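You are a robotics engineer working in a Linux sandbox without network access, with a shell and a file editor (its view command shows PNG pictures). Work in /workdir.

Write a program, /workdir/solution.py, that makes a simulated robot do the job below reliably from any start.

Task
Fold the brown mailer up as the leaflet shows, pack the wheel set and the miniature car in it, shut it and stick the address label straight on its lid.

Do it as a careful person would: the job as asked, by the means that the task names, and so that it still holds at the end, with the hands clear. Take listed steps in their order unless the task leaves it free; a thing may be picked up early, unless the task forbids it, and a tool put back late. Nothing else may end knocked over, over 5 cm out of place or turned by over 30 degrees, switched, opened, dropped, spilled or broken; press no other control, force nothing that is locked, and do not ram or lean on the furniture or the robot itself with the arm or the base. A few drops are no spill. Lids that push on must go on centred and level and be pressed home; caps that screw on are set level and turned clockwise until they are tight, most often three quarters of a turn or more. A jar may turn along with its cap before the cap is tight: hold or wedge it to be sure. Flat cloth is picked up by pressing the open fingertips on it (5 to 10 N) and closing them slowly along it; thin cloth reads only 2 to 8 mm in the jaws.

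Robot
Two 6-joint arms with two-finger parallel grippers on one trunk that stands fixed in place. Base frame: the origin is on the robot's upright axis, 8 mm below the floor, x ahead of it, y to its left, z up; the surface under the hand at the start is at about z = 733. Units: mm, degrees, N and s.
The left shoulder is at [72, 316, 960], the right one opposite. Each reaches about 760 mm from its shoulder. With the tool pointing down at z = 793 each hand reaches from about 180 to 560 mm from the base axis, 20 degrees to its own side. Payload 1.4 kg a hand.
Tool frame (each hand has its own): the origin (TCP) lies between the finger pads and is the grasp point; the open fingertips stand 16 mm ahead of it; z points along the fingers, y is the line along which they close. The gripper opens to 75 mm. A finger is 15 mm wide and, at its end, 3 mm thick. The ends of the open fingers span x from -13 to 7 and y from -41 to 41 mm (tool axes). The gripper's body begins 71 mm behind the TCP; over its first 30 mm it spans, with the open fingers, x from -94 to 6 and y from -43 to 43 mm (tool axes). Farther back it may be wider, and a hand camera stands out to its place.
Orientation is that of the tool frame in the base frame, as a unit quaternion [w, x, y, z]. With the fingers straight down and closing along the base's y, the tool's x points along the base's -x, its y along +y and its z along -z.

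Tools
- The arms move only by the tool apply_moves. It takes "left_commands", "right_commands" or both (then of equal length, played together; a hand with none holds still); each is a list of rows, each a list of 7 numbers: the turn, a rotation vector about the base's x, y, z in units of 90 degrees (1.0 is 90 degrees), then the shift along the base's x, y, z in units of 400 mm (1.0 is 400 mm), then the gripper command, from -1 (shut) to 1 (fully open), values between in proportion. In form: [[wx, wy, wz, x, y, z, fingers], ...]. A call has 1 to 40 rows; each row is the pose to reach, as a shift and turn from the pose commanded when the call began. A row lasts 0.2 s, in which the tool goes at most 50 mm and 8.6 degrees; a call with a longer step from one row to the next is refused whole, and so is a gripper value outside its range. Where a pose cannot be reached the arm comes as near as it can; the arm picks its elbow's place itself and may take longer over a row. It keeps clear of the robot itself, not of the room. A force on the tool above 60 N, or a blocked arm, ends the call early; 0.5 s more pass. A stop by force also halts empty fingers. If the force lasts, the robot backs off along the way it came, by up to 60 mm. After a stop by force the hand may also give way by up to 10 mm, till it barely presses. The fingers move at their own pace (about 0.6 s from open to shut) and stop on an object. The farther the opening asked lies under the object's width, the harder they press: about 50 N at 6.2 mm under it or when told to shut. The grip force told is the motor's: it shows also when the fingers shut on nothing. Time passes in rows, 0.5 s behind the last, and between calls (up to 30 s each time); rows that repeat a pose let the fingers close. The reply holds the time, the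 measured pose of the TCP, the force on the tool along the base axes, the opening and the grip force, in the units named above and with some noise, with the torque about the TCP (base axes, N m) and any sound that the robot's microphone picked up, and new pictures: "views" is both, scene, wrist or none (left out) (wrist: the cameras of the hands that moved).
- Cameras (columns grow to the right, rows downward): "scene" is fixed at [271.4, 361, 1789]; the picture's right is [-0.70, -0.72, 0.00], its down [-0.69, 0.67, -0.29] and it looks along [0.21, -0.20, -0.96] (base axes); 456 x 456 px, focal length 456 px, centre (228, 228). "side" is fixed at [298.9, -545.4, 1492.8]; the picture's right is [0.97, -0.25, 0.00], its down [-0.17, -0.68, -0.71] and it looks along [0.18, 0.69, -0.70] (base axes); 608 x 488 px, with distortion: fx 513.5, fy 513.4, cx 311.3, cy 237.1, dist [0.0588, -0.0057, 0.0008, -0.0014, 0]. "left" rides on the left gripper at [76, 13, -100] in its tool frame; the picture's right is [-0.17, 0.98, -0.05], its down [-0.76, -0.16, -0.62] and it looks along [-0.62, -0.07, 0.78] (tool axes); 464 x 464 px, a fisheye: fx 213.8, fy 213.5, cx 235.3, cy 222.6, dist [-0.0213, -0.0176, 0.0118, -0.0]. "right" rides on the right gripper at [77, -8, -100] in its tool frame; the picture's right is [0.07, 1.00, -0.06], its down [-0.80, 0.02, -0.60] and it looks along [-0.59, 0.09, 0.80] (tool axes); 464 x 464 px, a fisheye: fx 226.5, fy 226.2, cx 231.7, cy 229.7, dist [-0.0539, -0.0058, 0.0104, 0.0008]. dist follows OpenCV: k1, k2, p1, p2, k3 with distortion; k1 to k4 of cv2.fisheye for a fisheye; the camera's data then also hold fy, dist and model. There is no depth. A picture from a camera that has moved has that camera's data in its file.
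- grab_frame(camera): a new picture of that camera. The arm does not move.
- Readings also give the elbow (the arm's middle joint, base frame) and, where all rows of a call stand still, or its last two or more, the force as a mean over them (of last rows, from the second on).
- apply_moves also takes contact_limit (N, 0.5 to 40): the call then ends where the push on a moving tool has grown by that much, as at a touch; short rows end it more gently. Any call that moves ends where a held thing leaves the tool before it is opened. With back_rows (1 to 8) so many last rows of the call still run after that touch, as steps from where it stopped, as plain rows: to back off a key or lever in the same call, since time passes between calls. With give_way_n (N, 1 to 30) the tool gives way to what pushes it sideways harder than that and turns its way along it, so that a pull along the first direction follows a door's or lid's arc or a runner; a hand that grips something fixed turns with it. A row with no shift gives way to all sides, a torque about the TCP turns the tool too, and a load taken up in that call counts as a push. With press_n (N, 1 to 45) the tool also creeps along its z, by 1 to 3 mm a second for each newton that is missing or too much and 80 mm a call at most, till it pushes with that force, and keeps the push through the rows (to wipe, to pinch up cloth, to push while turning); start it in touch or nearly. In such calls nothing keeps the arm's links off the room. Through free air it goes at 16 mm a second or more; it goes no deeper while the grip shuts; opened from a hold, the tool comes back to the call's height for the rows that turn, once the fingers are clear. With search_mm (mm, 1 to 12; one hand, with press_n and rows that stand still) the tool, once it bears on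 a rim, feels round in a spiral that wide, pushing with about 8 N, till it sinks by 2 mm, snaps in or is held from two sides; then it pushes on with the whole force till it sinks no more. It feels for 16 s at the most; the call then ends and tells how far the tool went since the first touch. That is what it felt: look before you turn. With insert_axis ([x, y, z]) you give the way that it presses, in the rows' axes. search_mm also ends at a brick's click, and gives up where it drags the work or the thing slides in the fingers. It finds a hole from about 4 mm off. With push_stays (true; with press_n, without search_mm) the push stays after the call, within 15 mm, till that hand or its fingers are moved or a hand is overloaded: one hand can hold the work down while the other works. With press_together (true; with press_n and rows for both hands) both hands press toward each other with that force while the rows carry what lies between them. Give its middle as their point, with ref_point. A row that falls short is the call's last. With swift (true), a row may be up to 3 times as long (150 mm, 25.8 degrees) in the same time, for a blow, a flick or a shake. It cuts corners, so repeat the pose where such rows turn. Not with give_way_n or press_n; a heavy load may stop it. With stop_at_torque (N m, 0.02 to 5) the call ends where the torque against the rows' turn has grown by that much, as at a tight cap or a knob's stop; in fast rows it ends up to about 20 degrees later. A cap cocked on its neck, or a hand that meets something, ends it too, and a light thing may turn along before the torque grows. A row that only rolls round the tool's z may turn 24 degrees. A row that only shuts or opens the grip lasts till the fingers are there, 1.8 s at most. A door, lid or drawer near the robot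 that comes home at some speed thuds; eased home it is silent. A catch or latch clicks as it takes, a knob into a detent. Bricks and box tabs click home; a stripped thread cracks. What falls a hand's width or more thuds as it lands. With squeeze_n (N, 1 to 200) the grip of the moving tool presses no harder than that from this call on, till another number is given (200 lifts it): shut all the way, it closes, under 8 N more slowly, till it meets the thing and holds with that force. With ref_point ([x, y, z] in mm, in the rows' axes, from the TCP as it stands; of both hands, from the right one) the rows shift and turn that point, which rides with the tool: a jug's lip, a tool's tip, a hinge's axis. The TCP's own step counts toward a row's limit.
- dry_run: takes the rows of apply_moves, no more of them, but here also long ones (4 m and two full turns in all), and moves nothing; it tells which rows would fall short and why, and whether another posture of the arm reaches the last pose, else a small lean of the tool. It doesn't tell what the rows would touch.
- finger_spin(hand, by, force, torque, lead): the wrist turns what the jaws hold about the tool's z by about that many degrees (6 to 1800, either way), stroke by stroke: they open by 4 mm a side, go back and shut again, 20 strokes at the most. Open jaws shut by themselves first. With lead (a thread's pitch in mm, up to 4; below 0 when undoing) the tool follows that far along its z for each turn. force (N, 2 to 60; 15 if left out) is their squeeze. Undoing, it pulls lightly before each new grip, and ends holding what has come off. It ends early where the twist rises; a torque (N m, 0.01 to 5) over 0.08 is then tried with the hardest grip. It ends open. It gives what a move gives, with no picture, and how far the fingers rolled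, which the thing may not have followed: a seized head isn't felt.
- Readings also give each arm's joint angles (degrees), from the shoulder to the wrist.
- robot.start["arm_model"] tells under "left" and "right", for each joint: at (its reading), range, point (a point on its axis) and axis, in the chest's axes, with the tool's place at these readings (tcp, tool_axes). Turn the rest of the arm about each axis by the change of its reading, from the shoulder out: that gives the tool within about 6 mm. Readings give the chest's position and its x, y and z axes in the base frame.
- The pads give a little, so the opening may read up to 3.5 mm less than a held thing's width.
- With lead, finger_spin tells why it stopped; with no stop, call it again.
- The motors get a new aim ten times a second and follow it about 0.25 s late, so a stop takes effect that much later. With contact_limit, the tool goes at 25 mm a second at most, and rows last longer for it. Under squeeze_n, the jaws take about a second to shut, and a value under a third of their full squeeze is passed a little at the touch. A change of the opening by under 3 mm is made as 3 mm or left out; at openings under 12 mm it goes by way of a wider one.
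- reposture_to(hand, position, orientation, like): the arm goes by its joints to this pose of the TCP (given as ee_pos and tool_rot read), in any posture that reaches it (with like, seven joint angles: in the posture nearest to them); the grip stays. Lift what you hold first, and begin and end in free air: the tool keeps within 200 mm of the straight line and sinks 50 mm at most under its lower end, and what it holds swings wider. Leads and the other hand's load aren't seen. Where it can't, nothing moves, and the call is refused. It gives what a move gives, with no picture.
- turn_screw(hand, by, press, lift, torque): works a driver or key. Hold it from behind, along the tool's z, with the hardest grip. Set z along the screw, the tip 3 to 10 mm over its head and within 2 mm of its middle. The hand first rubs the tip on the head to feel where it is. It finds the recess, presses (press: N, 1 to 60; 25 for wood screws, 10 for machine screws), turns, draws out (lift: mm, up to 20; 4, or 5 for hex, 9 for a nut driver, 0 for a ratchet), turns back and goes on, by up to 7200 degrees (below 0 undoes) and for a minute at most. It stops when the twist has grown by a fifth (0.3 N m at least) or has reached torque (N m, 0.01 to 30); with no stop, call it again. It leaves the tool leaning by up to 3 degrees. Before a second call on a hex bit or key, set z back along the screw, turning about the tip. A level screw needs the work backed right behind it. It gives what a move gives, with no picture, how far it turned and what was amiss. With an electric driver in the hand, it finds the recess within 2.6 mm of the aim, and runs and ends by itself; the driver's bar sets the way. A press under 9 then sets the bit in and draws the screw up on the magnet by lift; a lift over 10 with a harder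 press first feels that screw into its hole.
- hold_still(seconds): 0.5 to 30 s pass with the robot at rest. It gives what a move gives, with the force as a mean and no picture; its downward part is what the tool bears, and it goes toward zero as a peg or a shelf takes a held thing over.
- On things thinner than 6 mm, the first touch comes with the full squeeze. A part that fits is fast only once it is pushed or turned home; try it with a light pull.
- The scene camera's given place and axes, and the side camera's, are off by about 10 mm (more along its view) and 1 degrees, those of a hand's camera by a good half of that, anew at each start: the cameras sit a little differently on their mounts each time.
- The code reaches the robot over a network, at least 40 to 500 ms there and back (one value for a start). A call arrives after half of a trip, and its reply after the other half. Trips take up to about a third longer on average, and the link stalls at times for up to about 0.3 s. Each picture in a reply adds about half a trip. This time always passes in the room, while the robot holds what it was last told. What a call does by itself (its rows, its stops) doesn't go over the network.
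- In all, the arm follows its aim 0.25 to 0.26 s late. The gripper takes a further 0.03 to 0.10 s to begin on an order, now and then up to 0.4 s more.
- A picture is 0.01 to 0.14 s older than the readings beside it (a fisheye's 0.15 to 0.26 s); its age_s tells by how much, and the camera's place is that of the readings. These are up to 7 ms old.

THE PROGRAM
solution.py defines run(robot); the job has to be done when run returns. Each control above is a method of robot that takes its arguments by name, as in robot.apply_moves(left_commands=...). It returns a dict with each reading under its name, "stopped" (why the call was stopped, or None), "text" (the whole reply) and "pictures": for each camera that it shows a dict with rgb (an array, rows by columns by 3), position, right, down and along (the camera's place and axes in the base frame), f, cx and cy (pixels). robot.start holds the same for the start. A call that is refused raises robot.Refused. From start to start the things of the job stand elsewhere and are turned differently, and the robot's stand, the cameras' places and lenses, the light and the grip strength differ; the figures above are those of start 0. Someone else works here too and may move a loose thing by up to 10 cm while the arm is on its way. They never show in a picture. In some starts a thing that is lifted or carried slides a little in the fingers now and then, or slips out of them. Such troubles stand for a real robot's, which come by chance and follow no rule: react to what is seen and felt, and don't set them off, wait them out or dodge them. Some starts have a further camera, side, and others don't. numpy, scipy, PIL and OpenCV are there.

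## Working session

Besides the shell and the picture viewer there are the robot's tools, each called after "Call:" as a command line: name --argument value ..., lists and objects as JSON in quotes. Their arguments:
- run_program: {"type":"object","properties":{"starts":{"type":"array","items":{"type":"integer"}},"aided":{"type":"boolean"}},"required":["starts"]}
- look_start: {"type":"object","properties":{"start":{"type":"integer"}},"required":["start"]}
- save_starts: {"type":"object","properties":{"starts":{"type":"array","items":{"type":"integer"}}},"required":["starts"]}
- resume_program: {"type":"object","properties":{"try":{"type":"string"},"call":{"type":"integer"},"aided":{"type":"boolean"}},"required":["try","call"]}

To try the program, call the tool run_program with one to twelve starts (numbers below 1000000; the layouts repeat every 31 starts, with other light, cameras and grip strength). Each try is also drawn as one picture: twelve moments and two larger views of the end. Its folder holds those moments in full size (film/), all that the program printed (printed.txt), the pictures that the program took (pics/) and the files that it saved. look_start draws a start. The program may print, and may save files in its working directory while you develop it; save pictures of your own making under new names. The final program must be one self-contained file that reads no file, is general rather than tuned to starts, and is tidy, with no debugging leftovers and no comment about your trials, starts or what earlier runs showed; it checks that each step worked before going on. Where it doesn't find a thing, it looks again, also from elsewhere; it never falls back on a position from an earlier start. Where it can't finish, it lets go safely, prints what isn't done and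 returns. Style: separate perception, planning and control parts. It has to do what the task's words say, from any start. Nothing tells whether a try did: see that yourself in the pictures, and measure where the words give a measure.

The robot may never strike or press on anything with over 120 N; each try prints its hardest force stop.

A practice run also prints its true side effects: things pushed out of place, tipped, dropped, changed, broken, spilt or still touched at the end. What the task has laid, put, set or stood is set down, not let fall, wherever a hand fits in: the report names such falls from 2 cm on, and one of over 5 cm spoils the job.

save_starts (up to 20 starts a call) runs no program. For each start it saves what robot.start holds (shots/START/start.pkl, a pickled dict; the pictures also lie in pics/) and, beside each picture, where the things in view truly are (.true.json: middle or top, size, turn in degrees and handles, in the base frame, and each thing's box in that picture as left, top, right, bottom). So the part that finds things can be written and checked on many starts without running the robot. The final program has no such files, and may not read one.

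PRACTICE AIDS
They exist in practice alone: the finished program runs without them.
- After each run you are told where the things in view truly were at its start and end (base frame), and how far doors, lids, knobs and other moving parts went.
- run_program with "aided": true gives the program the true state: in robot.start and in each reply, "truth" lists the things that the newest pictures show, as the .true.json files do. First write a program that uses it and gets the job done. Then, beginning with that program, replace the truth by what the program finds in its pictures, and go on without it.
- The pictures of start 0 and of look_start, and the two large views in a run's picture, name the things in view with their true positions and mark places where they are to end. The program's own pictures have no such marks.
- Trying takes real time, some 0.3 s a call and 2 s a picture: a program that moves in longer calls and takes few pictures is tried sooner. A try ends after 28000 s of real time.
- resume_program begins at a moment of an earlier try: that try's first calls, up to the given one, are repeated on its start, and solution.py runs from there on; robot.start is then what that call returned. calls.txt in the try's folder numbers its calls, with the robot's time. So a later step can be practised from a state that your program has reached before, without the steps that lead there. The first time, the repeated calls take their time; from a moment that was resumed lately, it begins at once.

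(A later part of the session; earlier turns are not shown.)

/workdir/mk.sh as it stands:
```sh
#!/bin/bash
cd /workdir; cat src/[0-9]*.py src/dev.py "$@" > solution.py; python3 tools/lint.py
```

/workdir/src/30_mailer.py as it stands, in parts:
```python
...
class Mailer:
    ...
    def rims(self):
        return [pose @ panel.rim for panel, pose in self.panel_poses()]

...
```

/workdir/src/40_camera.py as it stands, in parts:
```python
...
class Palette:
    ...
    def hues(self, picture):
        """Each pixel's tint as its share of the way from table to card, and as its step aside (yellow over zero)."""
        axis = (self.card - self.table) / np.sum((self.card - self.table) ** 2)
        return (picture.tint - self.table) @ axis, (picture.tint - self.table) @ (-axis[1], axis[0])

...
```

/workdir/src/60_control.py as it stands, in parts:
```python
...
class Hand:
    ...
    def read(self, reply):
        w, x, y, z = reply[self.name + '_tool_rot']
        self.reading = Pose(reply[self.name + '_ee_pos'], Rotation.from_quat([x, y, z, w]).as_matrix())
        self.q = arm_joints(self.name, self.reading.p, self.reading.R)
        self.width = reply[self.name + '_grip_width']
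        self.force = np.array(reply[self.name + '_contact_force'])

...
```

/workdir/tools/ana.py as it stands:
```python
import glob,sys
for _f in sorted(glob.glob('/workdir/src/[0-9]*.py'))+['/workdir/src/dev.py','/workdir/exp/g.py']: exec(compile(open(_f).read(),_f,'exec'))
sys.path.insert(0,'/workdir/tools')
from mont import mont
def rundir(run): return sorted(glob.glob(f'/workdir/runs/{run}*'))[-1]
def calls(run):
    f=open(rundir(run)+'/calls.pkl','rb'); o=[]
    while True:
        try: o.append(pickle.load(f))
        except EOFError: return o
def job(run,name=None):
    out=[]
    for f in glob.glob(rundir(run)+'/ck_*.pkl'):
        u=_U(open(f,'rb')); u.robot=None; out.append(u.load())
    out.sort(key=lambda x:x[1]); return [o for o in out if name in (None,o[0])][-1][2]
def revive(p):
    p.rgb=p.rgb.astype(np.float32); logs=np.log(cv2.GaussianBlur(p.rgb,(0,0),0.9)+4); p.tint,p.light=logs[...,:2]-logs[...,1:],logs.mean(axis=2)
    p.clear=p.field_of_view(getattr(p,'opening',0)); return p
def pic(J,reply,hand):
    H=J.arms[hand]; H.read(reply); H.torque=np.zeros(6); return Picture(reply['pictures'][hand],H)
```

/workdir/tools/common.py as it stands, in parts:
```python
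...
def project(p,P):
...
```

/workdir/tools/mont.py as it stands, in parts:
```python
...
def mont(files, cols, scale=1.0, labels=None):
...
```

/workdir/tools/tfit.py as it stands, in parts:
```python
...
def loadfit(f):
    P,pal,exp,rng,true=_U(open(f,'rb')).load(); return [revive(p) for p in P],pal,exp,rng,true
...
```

```bash
cd /workdir && sed -n 271,540p src/70_*.py; cat src/dev.py; cat tools/tfit.py
```

```text
        load, goal = self.loads[station], self.stations[station]
        goal.p[2] = self.table_height
        return np.all(np.less(self.mailer.pose.gap(goal), (15, 4))) or load.cost(self.mailer.pose, self.table) < load.cost(goal, self.table) + 2

    def slide_blank(self):
        for _ in self.tries('the flat mailer could not be slid into place', 9):
            if self.is_at('long walls'):
                break
            strokes = plan_strokes(self.mailer.pose, self.stations['long walls'], self.table)
            self.clear_the_way([pose for _, route in strokes for pose in route])
            with self.guarded():
                self.stroke(*strokes[0])
            self.inspect(HANDS, BALANCE_POINT)
        self.clear_the_way([self.mailer.pose])
        self.calibrate(WORKING_VIEWS, 210)

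    def stroke(self, cage, route):
        def both(speed, *stops, **options):
            return self.arms.move({hand: [cage.step(hand, *stop) for stop in stops] for hand in HANDS}, speed, **options)

        def strayed(pose):
            return np.any(np.greater(self.mailer.pose.gap(pose), (25, 12)))

        self.inspect(HANDS, BALANCE_POINT)
        if strayed(route[0]):
            return
        pose = self.mailer.pose
        both(FAST, (pose, 100, 10), (pose, 30, 10))
        both(SLOW, (pose, 0, 10), (pose, -3, 10, 3), rest=2)
        both(CREEP, (pose, -3, 1, 1.5), rest=1)
        for start in range(1, len(route), 5):
            poses = route[start:start + 5]
            reply, pose = both(SLOW, *[(pose, -3, 1, 1.5) for pose in poses], rest=2, views='wrist'), poses[-1]
            fit = self.fit([self.picture(hand, reply) for hand in HANDS], Mailer(pose), {})
            self.mailer = fit.mailer if fit.good else Mailer(pose)
            if strayed(pose) or not fit.good:
                break
        both(SLOW, (pose, 2, 3), (pose, 20, 5))
        both(FAST, (pose, 120, 10))

    def prise_up(self, hand, panel, name, target, hold=None):
        for _ in self.tries('the %s could not be bent up' % name):
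            with self.guarded():
                if hold:
                    self.take_hold(hold)
                self.inspect([hand], target)
                self.play(prise(hand, panel))
            if self.inspect([hand], target, {name: 16}, spread=16)[name] > 8:
                return

    def prise_edges(self):
        for hand, panel, target in ((LEFT, 'flap', (0, 150, 0)), (RIGHT, 'front', (0, -40, 0))):
            self.retire(OTHER[hand])
            self.prise_up(hand, panel, panel, target)

    def fold_back_wall(self):
        self.play([beside_long_wall(LEFT)])
        for attempt in self.tries('the back wall does not stay up', 4):
            with self.guarded():
                if self.mailer.angles.get('back', 0) < 55:
                    self.take_hold(HOLD_FOR_LID)
                    self.inspect([LEFT], (0, 150, 0))
                    self.play(take_flap() + swing_lid())
                    self.release_hold(12)
                self.take_hold(HOLD_FOR_BACK_WALL)
                self.play(set_back_wall(1 + 0.3 * attempt))
                self.release_hold()
            angle = self.inspect(HANDS, (0, 50, 40), {'back': 88, 'lid': 0, 'flap': -10, 'left back ear': -25, 'right back ear': -25})['back']
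            self.play([beside_long_wall(LEFT)])
            if angle > 85 - attempt:
                return

    def fold_front_wall(self):
        self.play([beside_long_wall(RIGHT)])
        for attempt in self.tries('the front wall does not stay up', 4):
            with self.guarded():
                self.take_hold(HOLD_FOR_FRONT_WALL)
                self.play(set_front_wall(1 + 0.3 * attempt))
            if self.inspect([RIGHT], (0, -110, 20), {'front': 88, 'left front ear': -25, 'right front ear': -25})['front'] > 85 - attempt:
                return

    def bring_to(self, station):
        """Slides the box by its front wall."""
        goal = self.stations[station]
        for _ in self.tries('the mailer could not be moved into place', 4):
            if self.is_at(station):
                return
            with self.guarded():
                self.release_hold()
                self.retire(RIGHT)
                self.take_hold(GRIP_FOR_TURNING)
                held = GRIP_FOR_TURNING[-1].steps[-1]
                self.arms.move({LEFT: [held.within(self.mailer.pose.toward(goal, k / 8)) for k in range(1, 9)]}, BRISK, rest=1)
                self.mailer.pose = goal
                self.release_hold()
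            self.inspect(HANDS, (0, 0, 30))

    def fold_ears(self, hand, hold):
        target = (60 * END[hand], 0, 20)
        self.prise_up(hand, 'inner', hand + ' inner', (100 * END[hand], 0, 10), hold)
        for _ in self.tries('the %s ears do not stay in' % hand):
            loose = [wall for wall in ('back', 'front') if self.mailer.angles['%s %s ear' % (hand, wall)] < 60]
            if not loose:
                return
            with self.guarded():
                self.take_hold(hold)
                for wall in loose:
                    self.play(fold_ear(hand, wall))
            self.inspect([hand], target, {'%s %s ear' % (hand, wall): 95 for wall in loose}, spread=10)

    def fold_left_ears(self):
        self.bring_to(LEFT)
        self.play([beside_end(LEFT)])
        self.fold_ears(LEFT, HOLD_FOR_EARS)

    def roll_left_wall(self):
        with self.guarded():
            self.take_hold(HOLD_FOR_EARS)
            self.play(draw_walls_in(LEFT) + [beside_end(LEFT)])
        self.lock_end_wall(LEFT, HOLD_FOR_ROLLING)

    def fold_right_ears(self):
        self.bring_to(RIGHT)
        self.release_hold()
        self.play([beside_end(RIGHT)])
        self.fold_ears(RIGHT, HOLD_BY_LEFT_WALL)

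    def roll_right_wall(self):
        self.lock_end_wall(RIGHT, HOLD_BY_LEFT_WALL)

    def lock_end_wall(self, hand, hold):
        panels = [hand + ' ' + panel for panel in ('outer', 'top', 'inner')]
        self.arms.sounds = ''
        for _ in self.tries('the %s end wall does not lock' % hand):
            with self.guarded():
                self.take_hold(hold)
                self.inspect([hand], (100 * END[hand], 0, 10))
                self.play(roll_end_wall(hand, lying=self.mailer.angles.get(panels[0], 0) < 25))
                self.press_tabs_home(hand)
                self.play(leave_end_wall(hand))
            if 'click' in self.arms.sounds:
                self.inspect([hand], (70 * END[hand], 0, 20), dict.fromkeys(panels + [hand + ' front ear', hand + ' back ear'], 90), 0)
                return
            self.inspect([hand], (100 * END[hand], 0, 20), dict(zip(panels, (52, 36, 68))), 40)

    def press_tabs_home(self, hand):
        for _ in range(3):
            self.play(square_end_wall(hand))
            if self.arms[hand].width < 2 * CARD:
                return
            for up in range(2, 15, 2):
                if self.arms[hand].width > 10.2:
                    self.play(ease_end_wall(hand, up))
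            for force in (28, 44):
                self.play(press_end_wall(hand, force))
                if 'click' in self.arms.sounds:
                    return

    def pack(self):
        self.release_hold()
        self.retire(RIGHT)
        for _ in self.tries('the goods could not be packed', 8):
            self.inspect([LEFT], (-20, 0, 20))
            self.bring_to('packing')
            picture, = self.look({LEFT: self.mailer.pose @ pointing((55, -15, 135), -X, (-10, -12))})
            outside = [name for name in PACKING_PLACES if not shows_inside(name, picture, self.palettes[LEFT], self.mailer)]
            self.play([beside_end(LEFT)])
            if not outside:
                return
            self.goods = {name: self.goods[name] for name in outside if name in self.goods}
            self.pack_good(outside[0])

    def pack_good(self, name):
        grasp, box = self.pick_up(name), self.mailer.pose
        if grasp.lean < PACKING_LEAN:
            return self.park(name, grasp, self.swept())
        inside = packing_pose(name, grasp)
        with self.guarded():
            self.carry([box @ pose for pose in way_into_box(box.inverse() @ grasp.pose, inside)], box @ inside)

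    def crease_lid(self):
        """Bends the tuck flap and the wings square to the upright lid."""
        bent = {'lid': 0, 'flap': 0}
        for _ in self.tries('the flap and the wings do not stay bent', 8):
            angles = self.inspect(HANDS, (0, 0, 60), bent)
            slack = [hand for hand in HANDS if angles.get(hand + ' wing', 0) < 80]
            if angles['flap'] < 50:
                hand, moves, bent = LEFT, crease_flap(self.mailer.lid_lean, angles['flap']), {'lid': 0, 'flap': 75}
            elif slack:
                hand, moves, bent = slack[0], crease_wing(slack[0]), {'lid': 0, slack[0] + ' wing': 92}
            else:
                return
            self.bring_to('packing')
            with self.guarded():
                self.play([beside_end(hand)])
                self.take_hold(HOLD_BY_FRONT_WALL[OTHER[hand]])
                self.play(moves)
                self.release_hold()

    def shut(self):
        self.bring_to('closing')
        for _ in self.tries('the lid does not stay shut', 4):
            with self.guarded():
                self.retire(RIGHT)
                self.play(shut_lid(self.mailer.lid_lean))
                self.let_go(LEFT, 150)
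            if self.inspect(HANDS, (0, 0, 40), {'lid': 90, 'flap': 90})['lid'] > 84:
                return

    def stick_label(self):
        self.retire(LEFT)
        pinch = self.fetch_label()
        place = self.mailer.pose @ LABEL_PLACE
        self.play(pinch.lay() + PIN_LABEL + pinch.leave(), place)

    def fetch_label(self):
        """Peels the label off and holds it square over the lid."""
        for _ in self.tries('the label could not be taken from the feeder'):
            label, place = self.locate_label(), self.mailer.pose @ LABEL_PLACE
            pinch = plan_pinch(self.arms[RIGHT].errors, label, [place])
            self.play(pinch.peel(), label)
            for _ in range(4):
                self.play(pinch.show(), place)
                seen = self.sight_label(pinch.shown)
                if not seen:
                    break
                if pinch.correct(seen) < 1:
                    return pinch
            self.retire(LEFT)

    def smooth_label(self):
        place = self.mailer.pose @ LABEL_PLACE
        self.let_go(LEFT)
        self.retire(RIGHT)
        self.play(SMOOTH_LABEL, place)
        seen = self.sight_label(Pose())
        if not seen or abs(seen.yaw) > 4:
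            raise Failure('the label does not lie straight on the lid')

    STEPS = {survey: 'finding the things', slide_blank: 'laying the flat mailer out', prise_edges: 'lifting its edges',
             fold_back_wall: 'the back wall', fold_front_wall: 'the front wall', fold_left_ears: 'the left ears',
             roll_left_wall: 'the left end wall', fold_right_ears: 'the right ears', roll_right_wall: 'the right end wall',
             pack: 'packing the goods', crease_lid: 'bending the flap and the wings', shut: 'shutting the lid',
             stick_label: 'sticking the label on', smooth_label: 'smoothing the label down straight'}

    def do(self, step):
        for _ in self.tries('the arms were stopped again and again'):
            with self.guarded():
                return step(self)


def run(robot):
    job = Job(robot)
    undone = dict(Job.STEPS)
    try:
        for step in Job.STEPS:
            job.do(step)
            del undone[step]
    except Failure as failure:
        print('Stopped: %s. Not done: %s.' % (failure, ', '.join(undone.values())))
    job.come_clear()

# ---- practice harness -------------------------------------------------------------------------------
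import pickle, os, sys, time, io, contextlib, traceback
np.set_printoptions(precision=1, suppress=True, linewidth=220)
SHORT={'back wall':'B','front wall':'F','lid':'lid','tuck flap':'flap'}
for _n,_s in (('left','l'),('right','r')):
    SHORT.update({_n+' back ear':_s+'be',_n+' front ear':_s+'fe',_n+' outer wall':_s+'O',_n+' wall top':_s+'T',_n+' inner wall':_s+'I',_n+' lid wing':_s+'W'})
def truth_of(reply):
    T={t['name']:t for t in reply.get('truth',[])}
    ang={SHORT[n[13:]]:t['now'] for n,t in T.items() if 'now' in t and n[13:] in SHORT}
    return T,ang
def truth_line(reply):
    T,ang=truth_of(reply); m=T.get('brown mailer')
    return ('box %s %.0f t%d '%([int(x) for x in m['centre']],m['yaw'],m.get('tilt',0)) if m else '')+' '.join('%s=%.0f'%(k,ang[k]) for k in SHORT.values() if abs(ang.get(k,0))>=1)
class Tap:
    def __init__(s,robot):
        s._r=robot; s.start=robot.start; s.Refused=robot.Refused; s.n=0; s.last=s.moved=robot.start; s.nmoved=0; s.f=open('calls.pkl','wb'); pickle.dump(('start',{},robot.start),s.f)
    def __getattr__(s,name):
        def call(**kw):
            r=getattr(s._r,name)(**kw); s.n+=1; s.last=r
            if 'left_ee_pos' in r: s.moved=r; s.nmoved=s.n
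            pickle.dump((name,kw,r),s.f); s.f.flush()
            extra=[l for l in r['text'].split('\n') if not l.startswith(('t:','left_','right_','chest','left joints allow','right joints allow','taken','stops so far'))]
            if extra: print('#%d'%s.n,'; '.join(extra)[:110])
            return r
        return call
def harness(body):
    def run(robot):
        with open('out.txt','w',buffering=1) as f, contextlib.redirect_stdout(f):
            try: body(Tap(robot))
            except Exception: print(*[l.strip()[:150] for l in traceback.format_exc(limit=-3,chain=False).split('\n')[1:] if l.strip(' ~^') and not l.startswith('    ')],sep=' | ')
    return run
def offline(arms,run):
    cal=pickle.load(open('/workdir/cal_off.pkl','rb'))
    for h in HANDS:
        x=cal[(run,h)]; arms[h].errors=ArmErrors(h,np.r_[x[:6]+x[18:24]*[0,1,1,0,0,0],x[12:18],-x[24:30],x[30:33],x[42:44],x[6:12]]); arms[h].take_reading_as_aim()
def tool(p,x_dir,lean=(0,0,0)):
    x=unit(x_dir); return Pose(p,turn(lean)@np.array([x,np.cross(-Z,x),-Z]).T)
def true_box(reply):
    T,_=truth_of(reply); m=T['brown mailer']; a=[0];b=[m['centre'][0]+1j*m['centre'][1]]
    for k,v in {'back wall':53.5j,'front wall':-53.5j,'left outer wall':-88.3,'right outer wall':88.3}.items():
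        t=T.get('brown mailer '+k)
        if t: a.append(v); b.append(t['pivot'][0]+1j*t['pivot'][1])
    a=np.array(a);b=np.array(b); yaw=m['yaw']
    if len(a)>2: yaw+=np.clip(wrap(np.degrees(np.angle(((b-b.mean())*np.conj(a-a.mean())).sum()))-yaw),-.5,.5)*.7
    c=(b-a*np.exp(1j*np.radians(yaw))).mean()
    return level_pose(c.real,c.imag,(m['centre'][2]+sum(m['foot_top_z']))/3,yaw)

import glob
def _key(r): return '%.2f_%.1f_%.1f'%(r['t'],r['left_ee_pos'][0],r['right_ee_pos'][1])
class _P(pickle.Pickler):
    def persistent_id(s,o): return 'robot' if isinstance(o,Tap) else ('cls:'+o.__name__ if isinstance(o,type) and globals().get(o.__name__) is o and o.__module__==Pose.__module__ else None)
class _U(pickle.Unpickler):
    def persistent_load(s,i): return s.robot if i=='robot' else globals()[i[4:]]
def checkpoint(robot,name,state):
    with open('ck_%s.pkl'%_key(robot.moved),'wb') as f: _P(f).dump((name,robot.nmoved,state))
    print('== checkpoint',name,'call',robot.nmoved,'t=%.0f'%robot.moved['t'])
def restore(robot):
    if robot.start['t']==0: return None,None
    k=np.array(_key(robot.start).split('_'),float); fs=sorted(glob.glob('/workdir/runs/*/ck_*.pkl'))[::-1]
    d=[np.abs((np.array(os.path.basename(f)[3:-4].split('_'),float)-k)).sum() for f in fs]; f=fs[int(np.argmin(d))]
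    u=_U(open(f,'rb')); u.robot=robot; name,robot.n,state=u.load(); print('resumed',name,f.split('/')[3],'%.2f'%min(d)); robot.nmoved=robot.n
    return name,state
def aimed(p,along,x_dir):
    z=unit(along); x=unit(np.asarray(x_dir,float)-z*(z@np.asarray(x_dir,float))); return Pose(p,np.array([x,np.cross(z,x),z]).T)
class Lab:
    def __init__(s,robot):
        s.robot=robot; s.arms=Arms(robot); s.box=true_box(robot.last); s.z=s.box.p[2]; offline(s.arms,'004_start18' if s.z>725 else '004_start8')
    def see(s):
        if 'brown mailer' not in truth_of(s.robot.moved)[0]: return
        b=true_box(s.robot.moved); s.box=level_pose(b.p[0],b.p[1],s.z,b.yaw); s.ang=truth_of(s.robot.moved)[1]
    def mv(s,h,P,speed=SLOW,tag=None,**k):
        paths=P if h is None else {h:P}; out={}
        for g,P in paths.items():
            P=[p if isinstance(p,Step) else Step(p) for p in P]; out[g]=[Step(s.box@p.pose,p.grip,s.box.R@p.push,p.behind) for p in P]
            lean=max(s.arms[g].errors.within_reach(p.pose).gap(p.pose)[1] for p in out[g])
            if lean>3: print('LEAN',g,tag,'%.0f'%lean)
        r=s.arms.move(out,speed,**k)
        if tag: s.show(tag,*paths)
        return r
    def at(s,h): return s.box.inverse()@s.arms[h].aim
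    def up(s,h,w,grip=None):
        a=s.at(h); s.mv(h,[a,Step(Pose((a.p[0],a.p[1],w),a.R),grip)],BRISK)
    def show(s,tag,*hs):
        b=s.box; print('#%d'%s.robot.n,tag,*['%s %s e%s F%s w%.0f'%(h[0],(b.inverse()@s.arms[h].tip.p).round().astype(int),(b.R.T@(s.arms[h].tip.p-s.arms[h].aim.p)).round().astype(int),(-b.R.T@s.arms[h].force).round().astype(int),s.arms[h].width) for h in hs],truth_line(s.robot.moved))
def stages(*S):
    @harness
    def run(robot):
        name,lab=restore(robot); lab=lab or Lab(robot); names=[f.__name__ for f in S]
        for f in S[names.index(name)+1 if name in names else 0:]:
            lab.see(); f(lab); checkpoint(robot,f.__name__,lab)
    return run
exec(open('/workdir/tools/ana.py').read())
def loadfit(f):
    P,pal,exp,rng,true=_U(open(f,'rb')).load(); return [revive(p) for p in P],pal,exp,rng,true
def draw(p,ms,scale=1.6,im=None):
    im=cv2.resize((p.rgb[...,::-1]*1.3 if im is None else im).clip(0,255).astype(np.uint8),None,fx=scale,fy=scale,interpolation=cv2.INTER_CUBIC)
    for m,c in ms:
        for r in m.rims(): cv2.polylines(im,[((p.project(r)+.5)*scale*16).astype(np.int32)],True,c,1,cv2.LINE_AA,4)
    q=(p.project(np.vstack(ms[0][0].rims()))*scale).astype(int); a=np.maximum(q.min(0)-25,0); b=q.max(0)+25
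    return im[a[1]:b[1],a[0]:b[0]]
def one(f):
    P,pal,exp,rng,true=loadfit(f)
    if not true or true.pose.gap(exp.pose)[0]>150: return None
    t=time.time(); F=MailerFit(P,pal,exp,rng); d=difference(true.pose,F.mailer.pose)[[0,1,5]]
    e={k:(F.mailer.angles[n],true.angles[n]) for k,n in LONG.items() if n in F.mailer.angles and n in true.angles}
    bad=['%s=%.0f(%.0f)'%(k,*v) for k,v in e.items() if abs(v[0]-v[1])>(5 if k in ('B','F','lid') else 12 if k[1:] in 'T I be fe' else 7)]
    return f[5:-4].replace('start','').replace('/fit',''),F.good,F.hits,F.shown,d,bad,time.time()-t
if __name__=='__main__':
  if sys.argv[1]=='show':
    ims=[]
    for a in sys.argv[2:]:
        r,s,n=a.split('_'); P,pal,exp,rng,true=loadfit(f'runs/{r}_start{s}/fit_{n}.pkl'); F=MailerFit(P,pal,exp,rng)
        for p in P:
            c,g=pal[p.hand].card_and_ground(p); ims+=[draw(p,[(F.mailer,(0,255,0))],1.2),draw(p,[(true,(0,0,255))],1.2,np.dstack([g*200,g*200+c*120,g*200+c*120]))]
    cv2.imwrite('/tmp/m.png',mont(ims,4))
  else:
    import multiprocessing as mp; cv2.setNumThreads(1)
    R=[r for r in mp.Pool(2).map(one,sorted(f for a in sys.argv[1:] for f in glob.glob(f'runs/{a}*/fit_*.pkl'))) if r]
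    for n,g,h,s,d,bad,t in R:
        if bad or not g or np.abs(d).max()>3.5: print(n,'' if g else 'BAD','%d/%d'%(h,s),d,*bad)
    print(len(R),'rms',np.sqrt(np.mean([r[4]**2 for r in R],0)),'t %.1f'%np.mean([r[-1] for r in R]),'ratio',np.percentile([100*r[2]/max(r[3],1) for r in R],(0,5,50)))
```

```bash
cd /workdir && cat tools/ana.py tools/ed.py && ./mk.sh exp/g.py && time python3 tools/tfit.py 06 07
```

```text
import glob,sys
for _f in sorted(glob.glob('/workdir/src/[0-9]*.py'))+['/workdir/src/dev.py','/workdir/exp/g.py']: exec(compile(open(_f).read(),_f,'exec'))
sys.path.insert(0,'/workdir/tools')
from mont import mont
def rundir(run): return sorted(glob.glob(f'/workdir/runs/{run}*'))[-1]
def calls(run):
    f=open(rundir(run)+'/calls.pkl','rb'); o=[]
    while True:
        try: o.append(pickle.load(f))
        except EOFError: return o
def job(run,name=None):
    out=[]
    for f in glob.glob(rundir(run)+'/ck_*.pkl'):
        u=_U(open(f,'rb')); u.robot=None; out.append(u.load())
    out.sort(key=lambda x:x[1]); return [o for o in out if name in (None,o[0])][-1][2]
def revive(p):
    p.rgb=p.rgb.astype(np.float32); logs=np.log(cv2.GaussianBlur(p.rgb,(0,0),0.9)+4); p.tint,p.light=logs[...,:2]-logs[...,1:],logs.mean(axis=2)
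    p.clear=p.field_of_view(getattr(p,'opening',0)); return p
def pic(J,reply,hand):
    H=J.arms[hand]; H.read(reply); H.torque=np.zeros(6); return Picture(reply['pictures'][hand],H)
def sub(f,a,b,n=1):
    import glob; f=(glob.glob('/workdir/src/'+f+'*') or [f])[0]
    s=open(f).read(); assert a in s,(f,a); open(f,'w').write(s.replace(a,b) if n==0 else s.replace(a,b,n))
def between(f,a,b,new):
    import glob; f=(glob.glob('/workdir/src/'+f+'*') or [f])[0]
    s=open(f).read(); i=s.index(a); j=s.index(b,i+1) if b else len(s); open(f,'w').write(s[:i]+new+s[j:])
065_4_119  198/315 [ 1.   0.5 -0.3] flap=13(-14)
065_4_132  194/233 [-0.8 -1.8  0.1] F=103(85)
065_4_158  153/237 [ 0.1  0.9 -0.1] lT=13(1)
065_4_180  154/242 [ 0.4  0.6 -0.3] lT=18(1) lI=30(62)
067_4_178  150/231 [-0.3 -0.3 -0.1] F=84(75)
067_4_190 BAD 143/245 [ 0.8  0.3 -0.2] F=76(86)
067_4_205  142/223 [-0.2  0.5 -0.4] lT=95(69) lI=94(109)
067_4_213 BAD 105/190 [ 0.7 -4.4  1.6] lO=92(-0) lT=69(8) lI=109(82)
067_4_236  146/225 [ 1.8 -0.1 -0.2] B=75(70)
067_4_252 BAD 74/228 [83.7 -2.8  1.2] B=70(88) rfe=101(86) rO=43(0) rT=97(0) rI=96(16)
068_4_190  157/255 [ 0.7  0.3 -0.1] F=76(86)
068_4_207 BAD 7/223 [-14.3  24.   42. ] lO=92(52) lT=88(35) lI=90(70)
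069_4_190  148/246 [ 0.7  0.4 -0.1] F=76(86)
071_4_190 BAD 133/243 [ 0.4  0.6 -0.1] F=76(86)
071_4_287  162/252 [0.4 0.3 0.5] rT=36(70) rI=69(107)
071_4_304  201/237 [-0.   0.7  0.3] B=83(89)
072_4_255  202/228 [ 0.8 -0.3 -0.2] B=84(89)
073_4_393  189/219 [-4.  -1.9 -0. ]
074_7_163  328/429 [ 0.8 -0.5  0. ] B=81(87)
074_7_191  169/252 [ 1.2 -0.3  0.3] F=85(78) lbe=61(100)
074_7_203  219/288 [1.6 1.2 0.3] F=80(88)
074_7_292  403/563 [ 1.4 -0.9  0.1] B=84(89) lid=21(-1) flap=23(-16)
074_7_381  372/479 [ 1.8 -0.8  0.4] flap=83(75)
97 rms [8.7 2.6 4.3] t 0.1 ratio [ 3.1 59.8 76.8]
real	0m6.404s
user	0m11.340s
sys	0m0.383s
```

```bash
cd /workdir && python3 tools/tfit.py show 065_4_132 074_7_163 074_7_191 074_7_292
```

```text
(no output)
```

View /tmp/m.png

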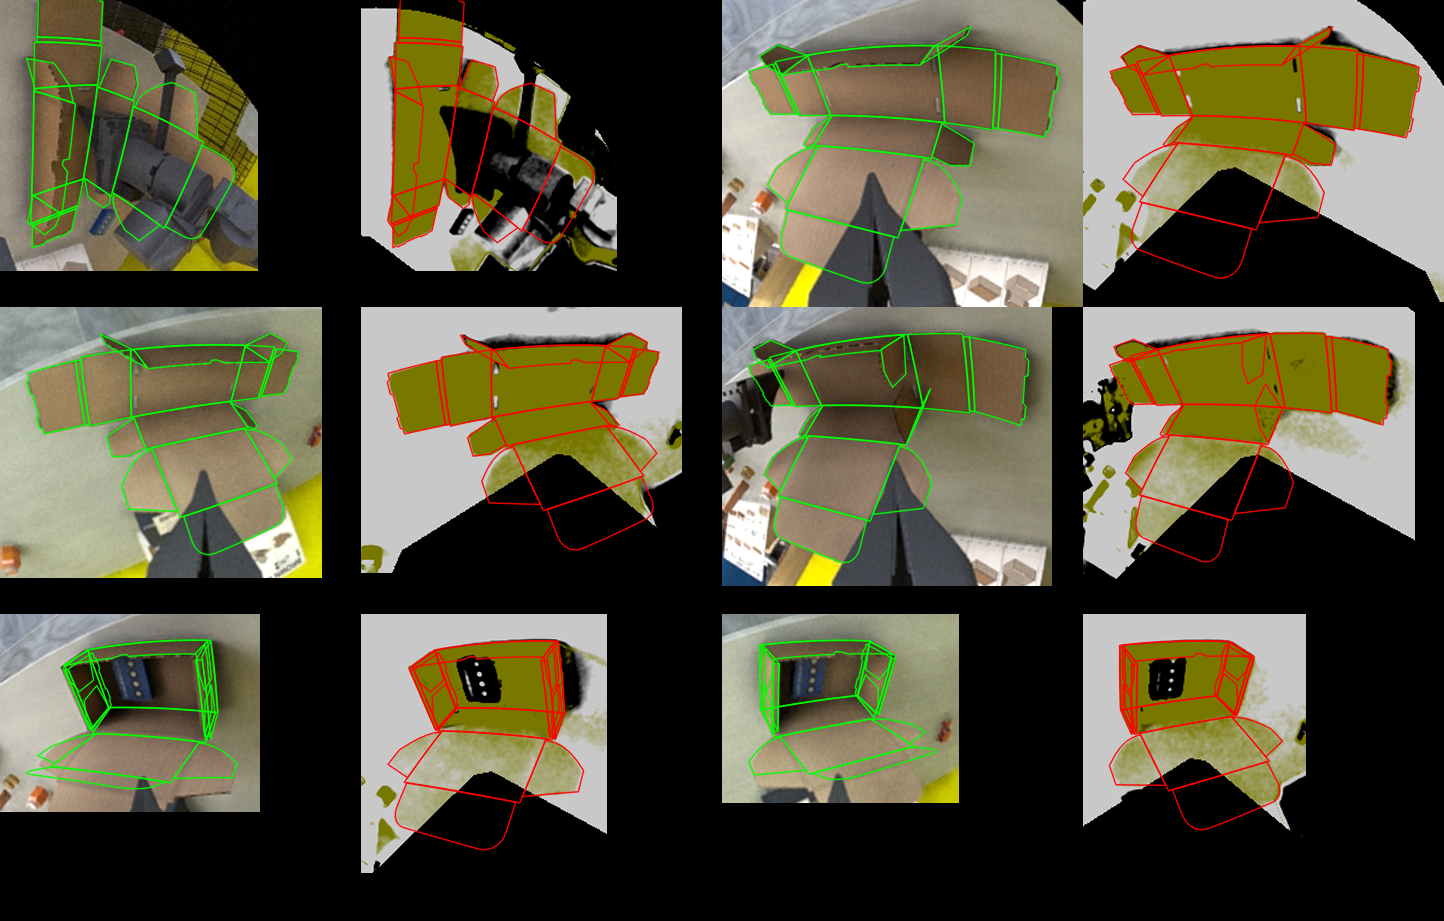

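```bash
cd /workdir && cat > /tmp/e.py <<'E'
import sys; sys.argv=['x','none']
__name__='x'
exec(open('/workdir/tools/tfit.py').read())
ims=[]
for a,k in (('074_7_191',0),('068_4_207',0),('074_7_292',1)):
    r,s,n=a.split('_'); P,pal,exp,rng,true=loadfit(f'runs/{r}_start{s}/fit_{n}.pkl'); p=P[k]
    brown,aside=pal[p.hand].hues(p)
    ch=np.dstack([p.light,0.35*cv2.GaussianBlur(brown.astype(np.float32),(0,0),1.0)])
    g=np.sqrt((cv2.Sobel(ch,-1,1,0)**2+cv2.Sobel(ch,-1,0,1)**2).sum(2))/8
    q=p.project(np.vstack(true.rims())).astype(int); a0=np.maximum(q.min(0)-10,0); b=q.max(0)+10
    for im in (p.rgb[...,::-1]*1.4,np.dstack([g*3000]*3)):
        ims.append(cv2.resize(im[a0[1]:b[1],a0[0]:b[0]].clip(0,255).astype(np.uint8),None,fx=2.2,fy=2.2,interpolation=cv2.INTER_CUBIC))
cv2.imwrite('/tmp/m.png',mont(ims,2))
E
python3 /tmp/e.py
```

```text
(no output)
```

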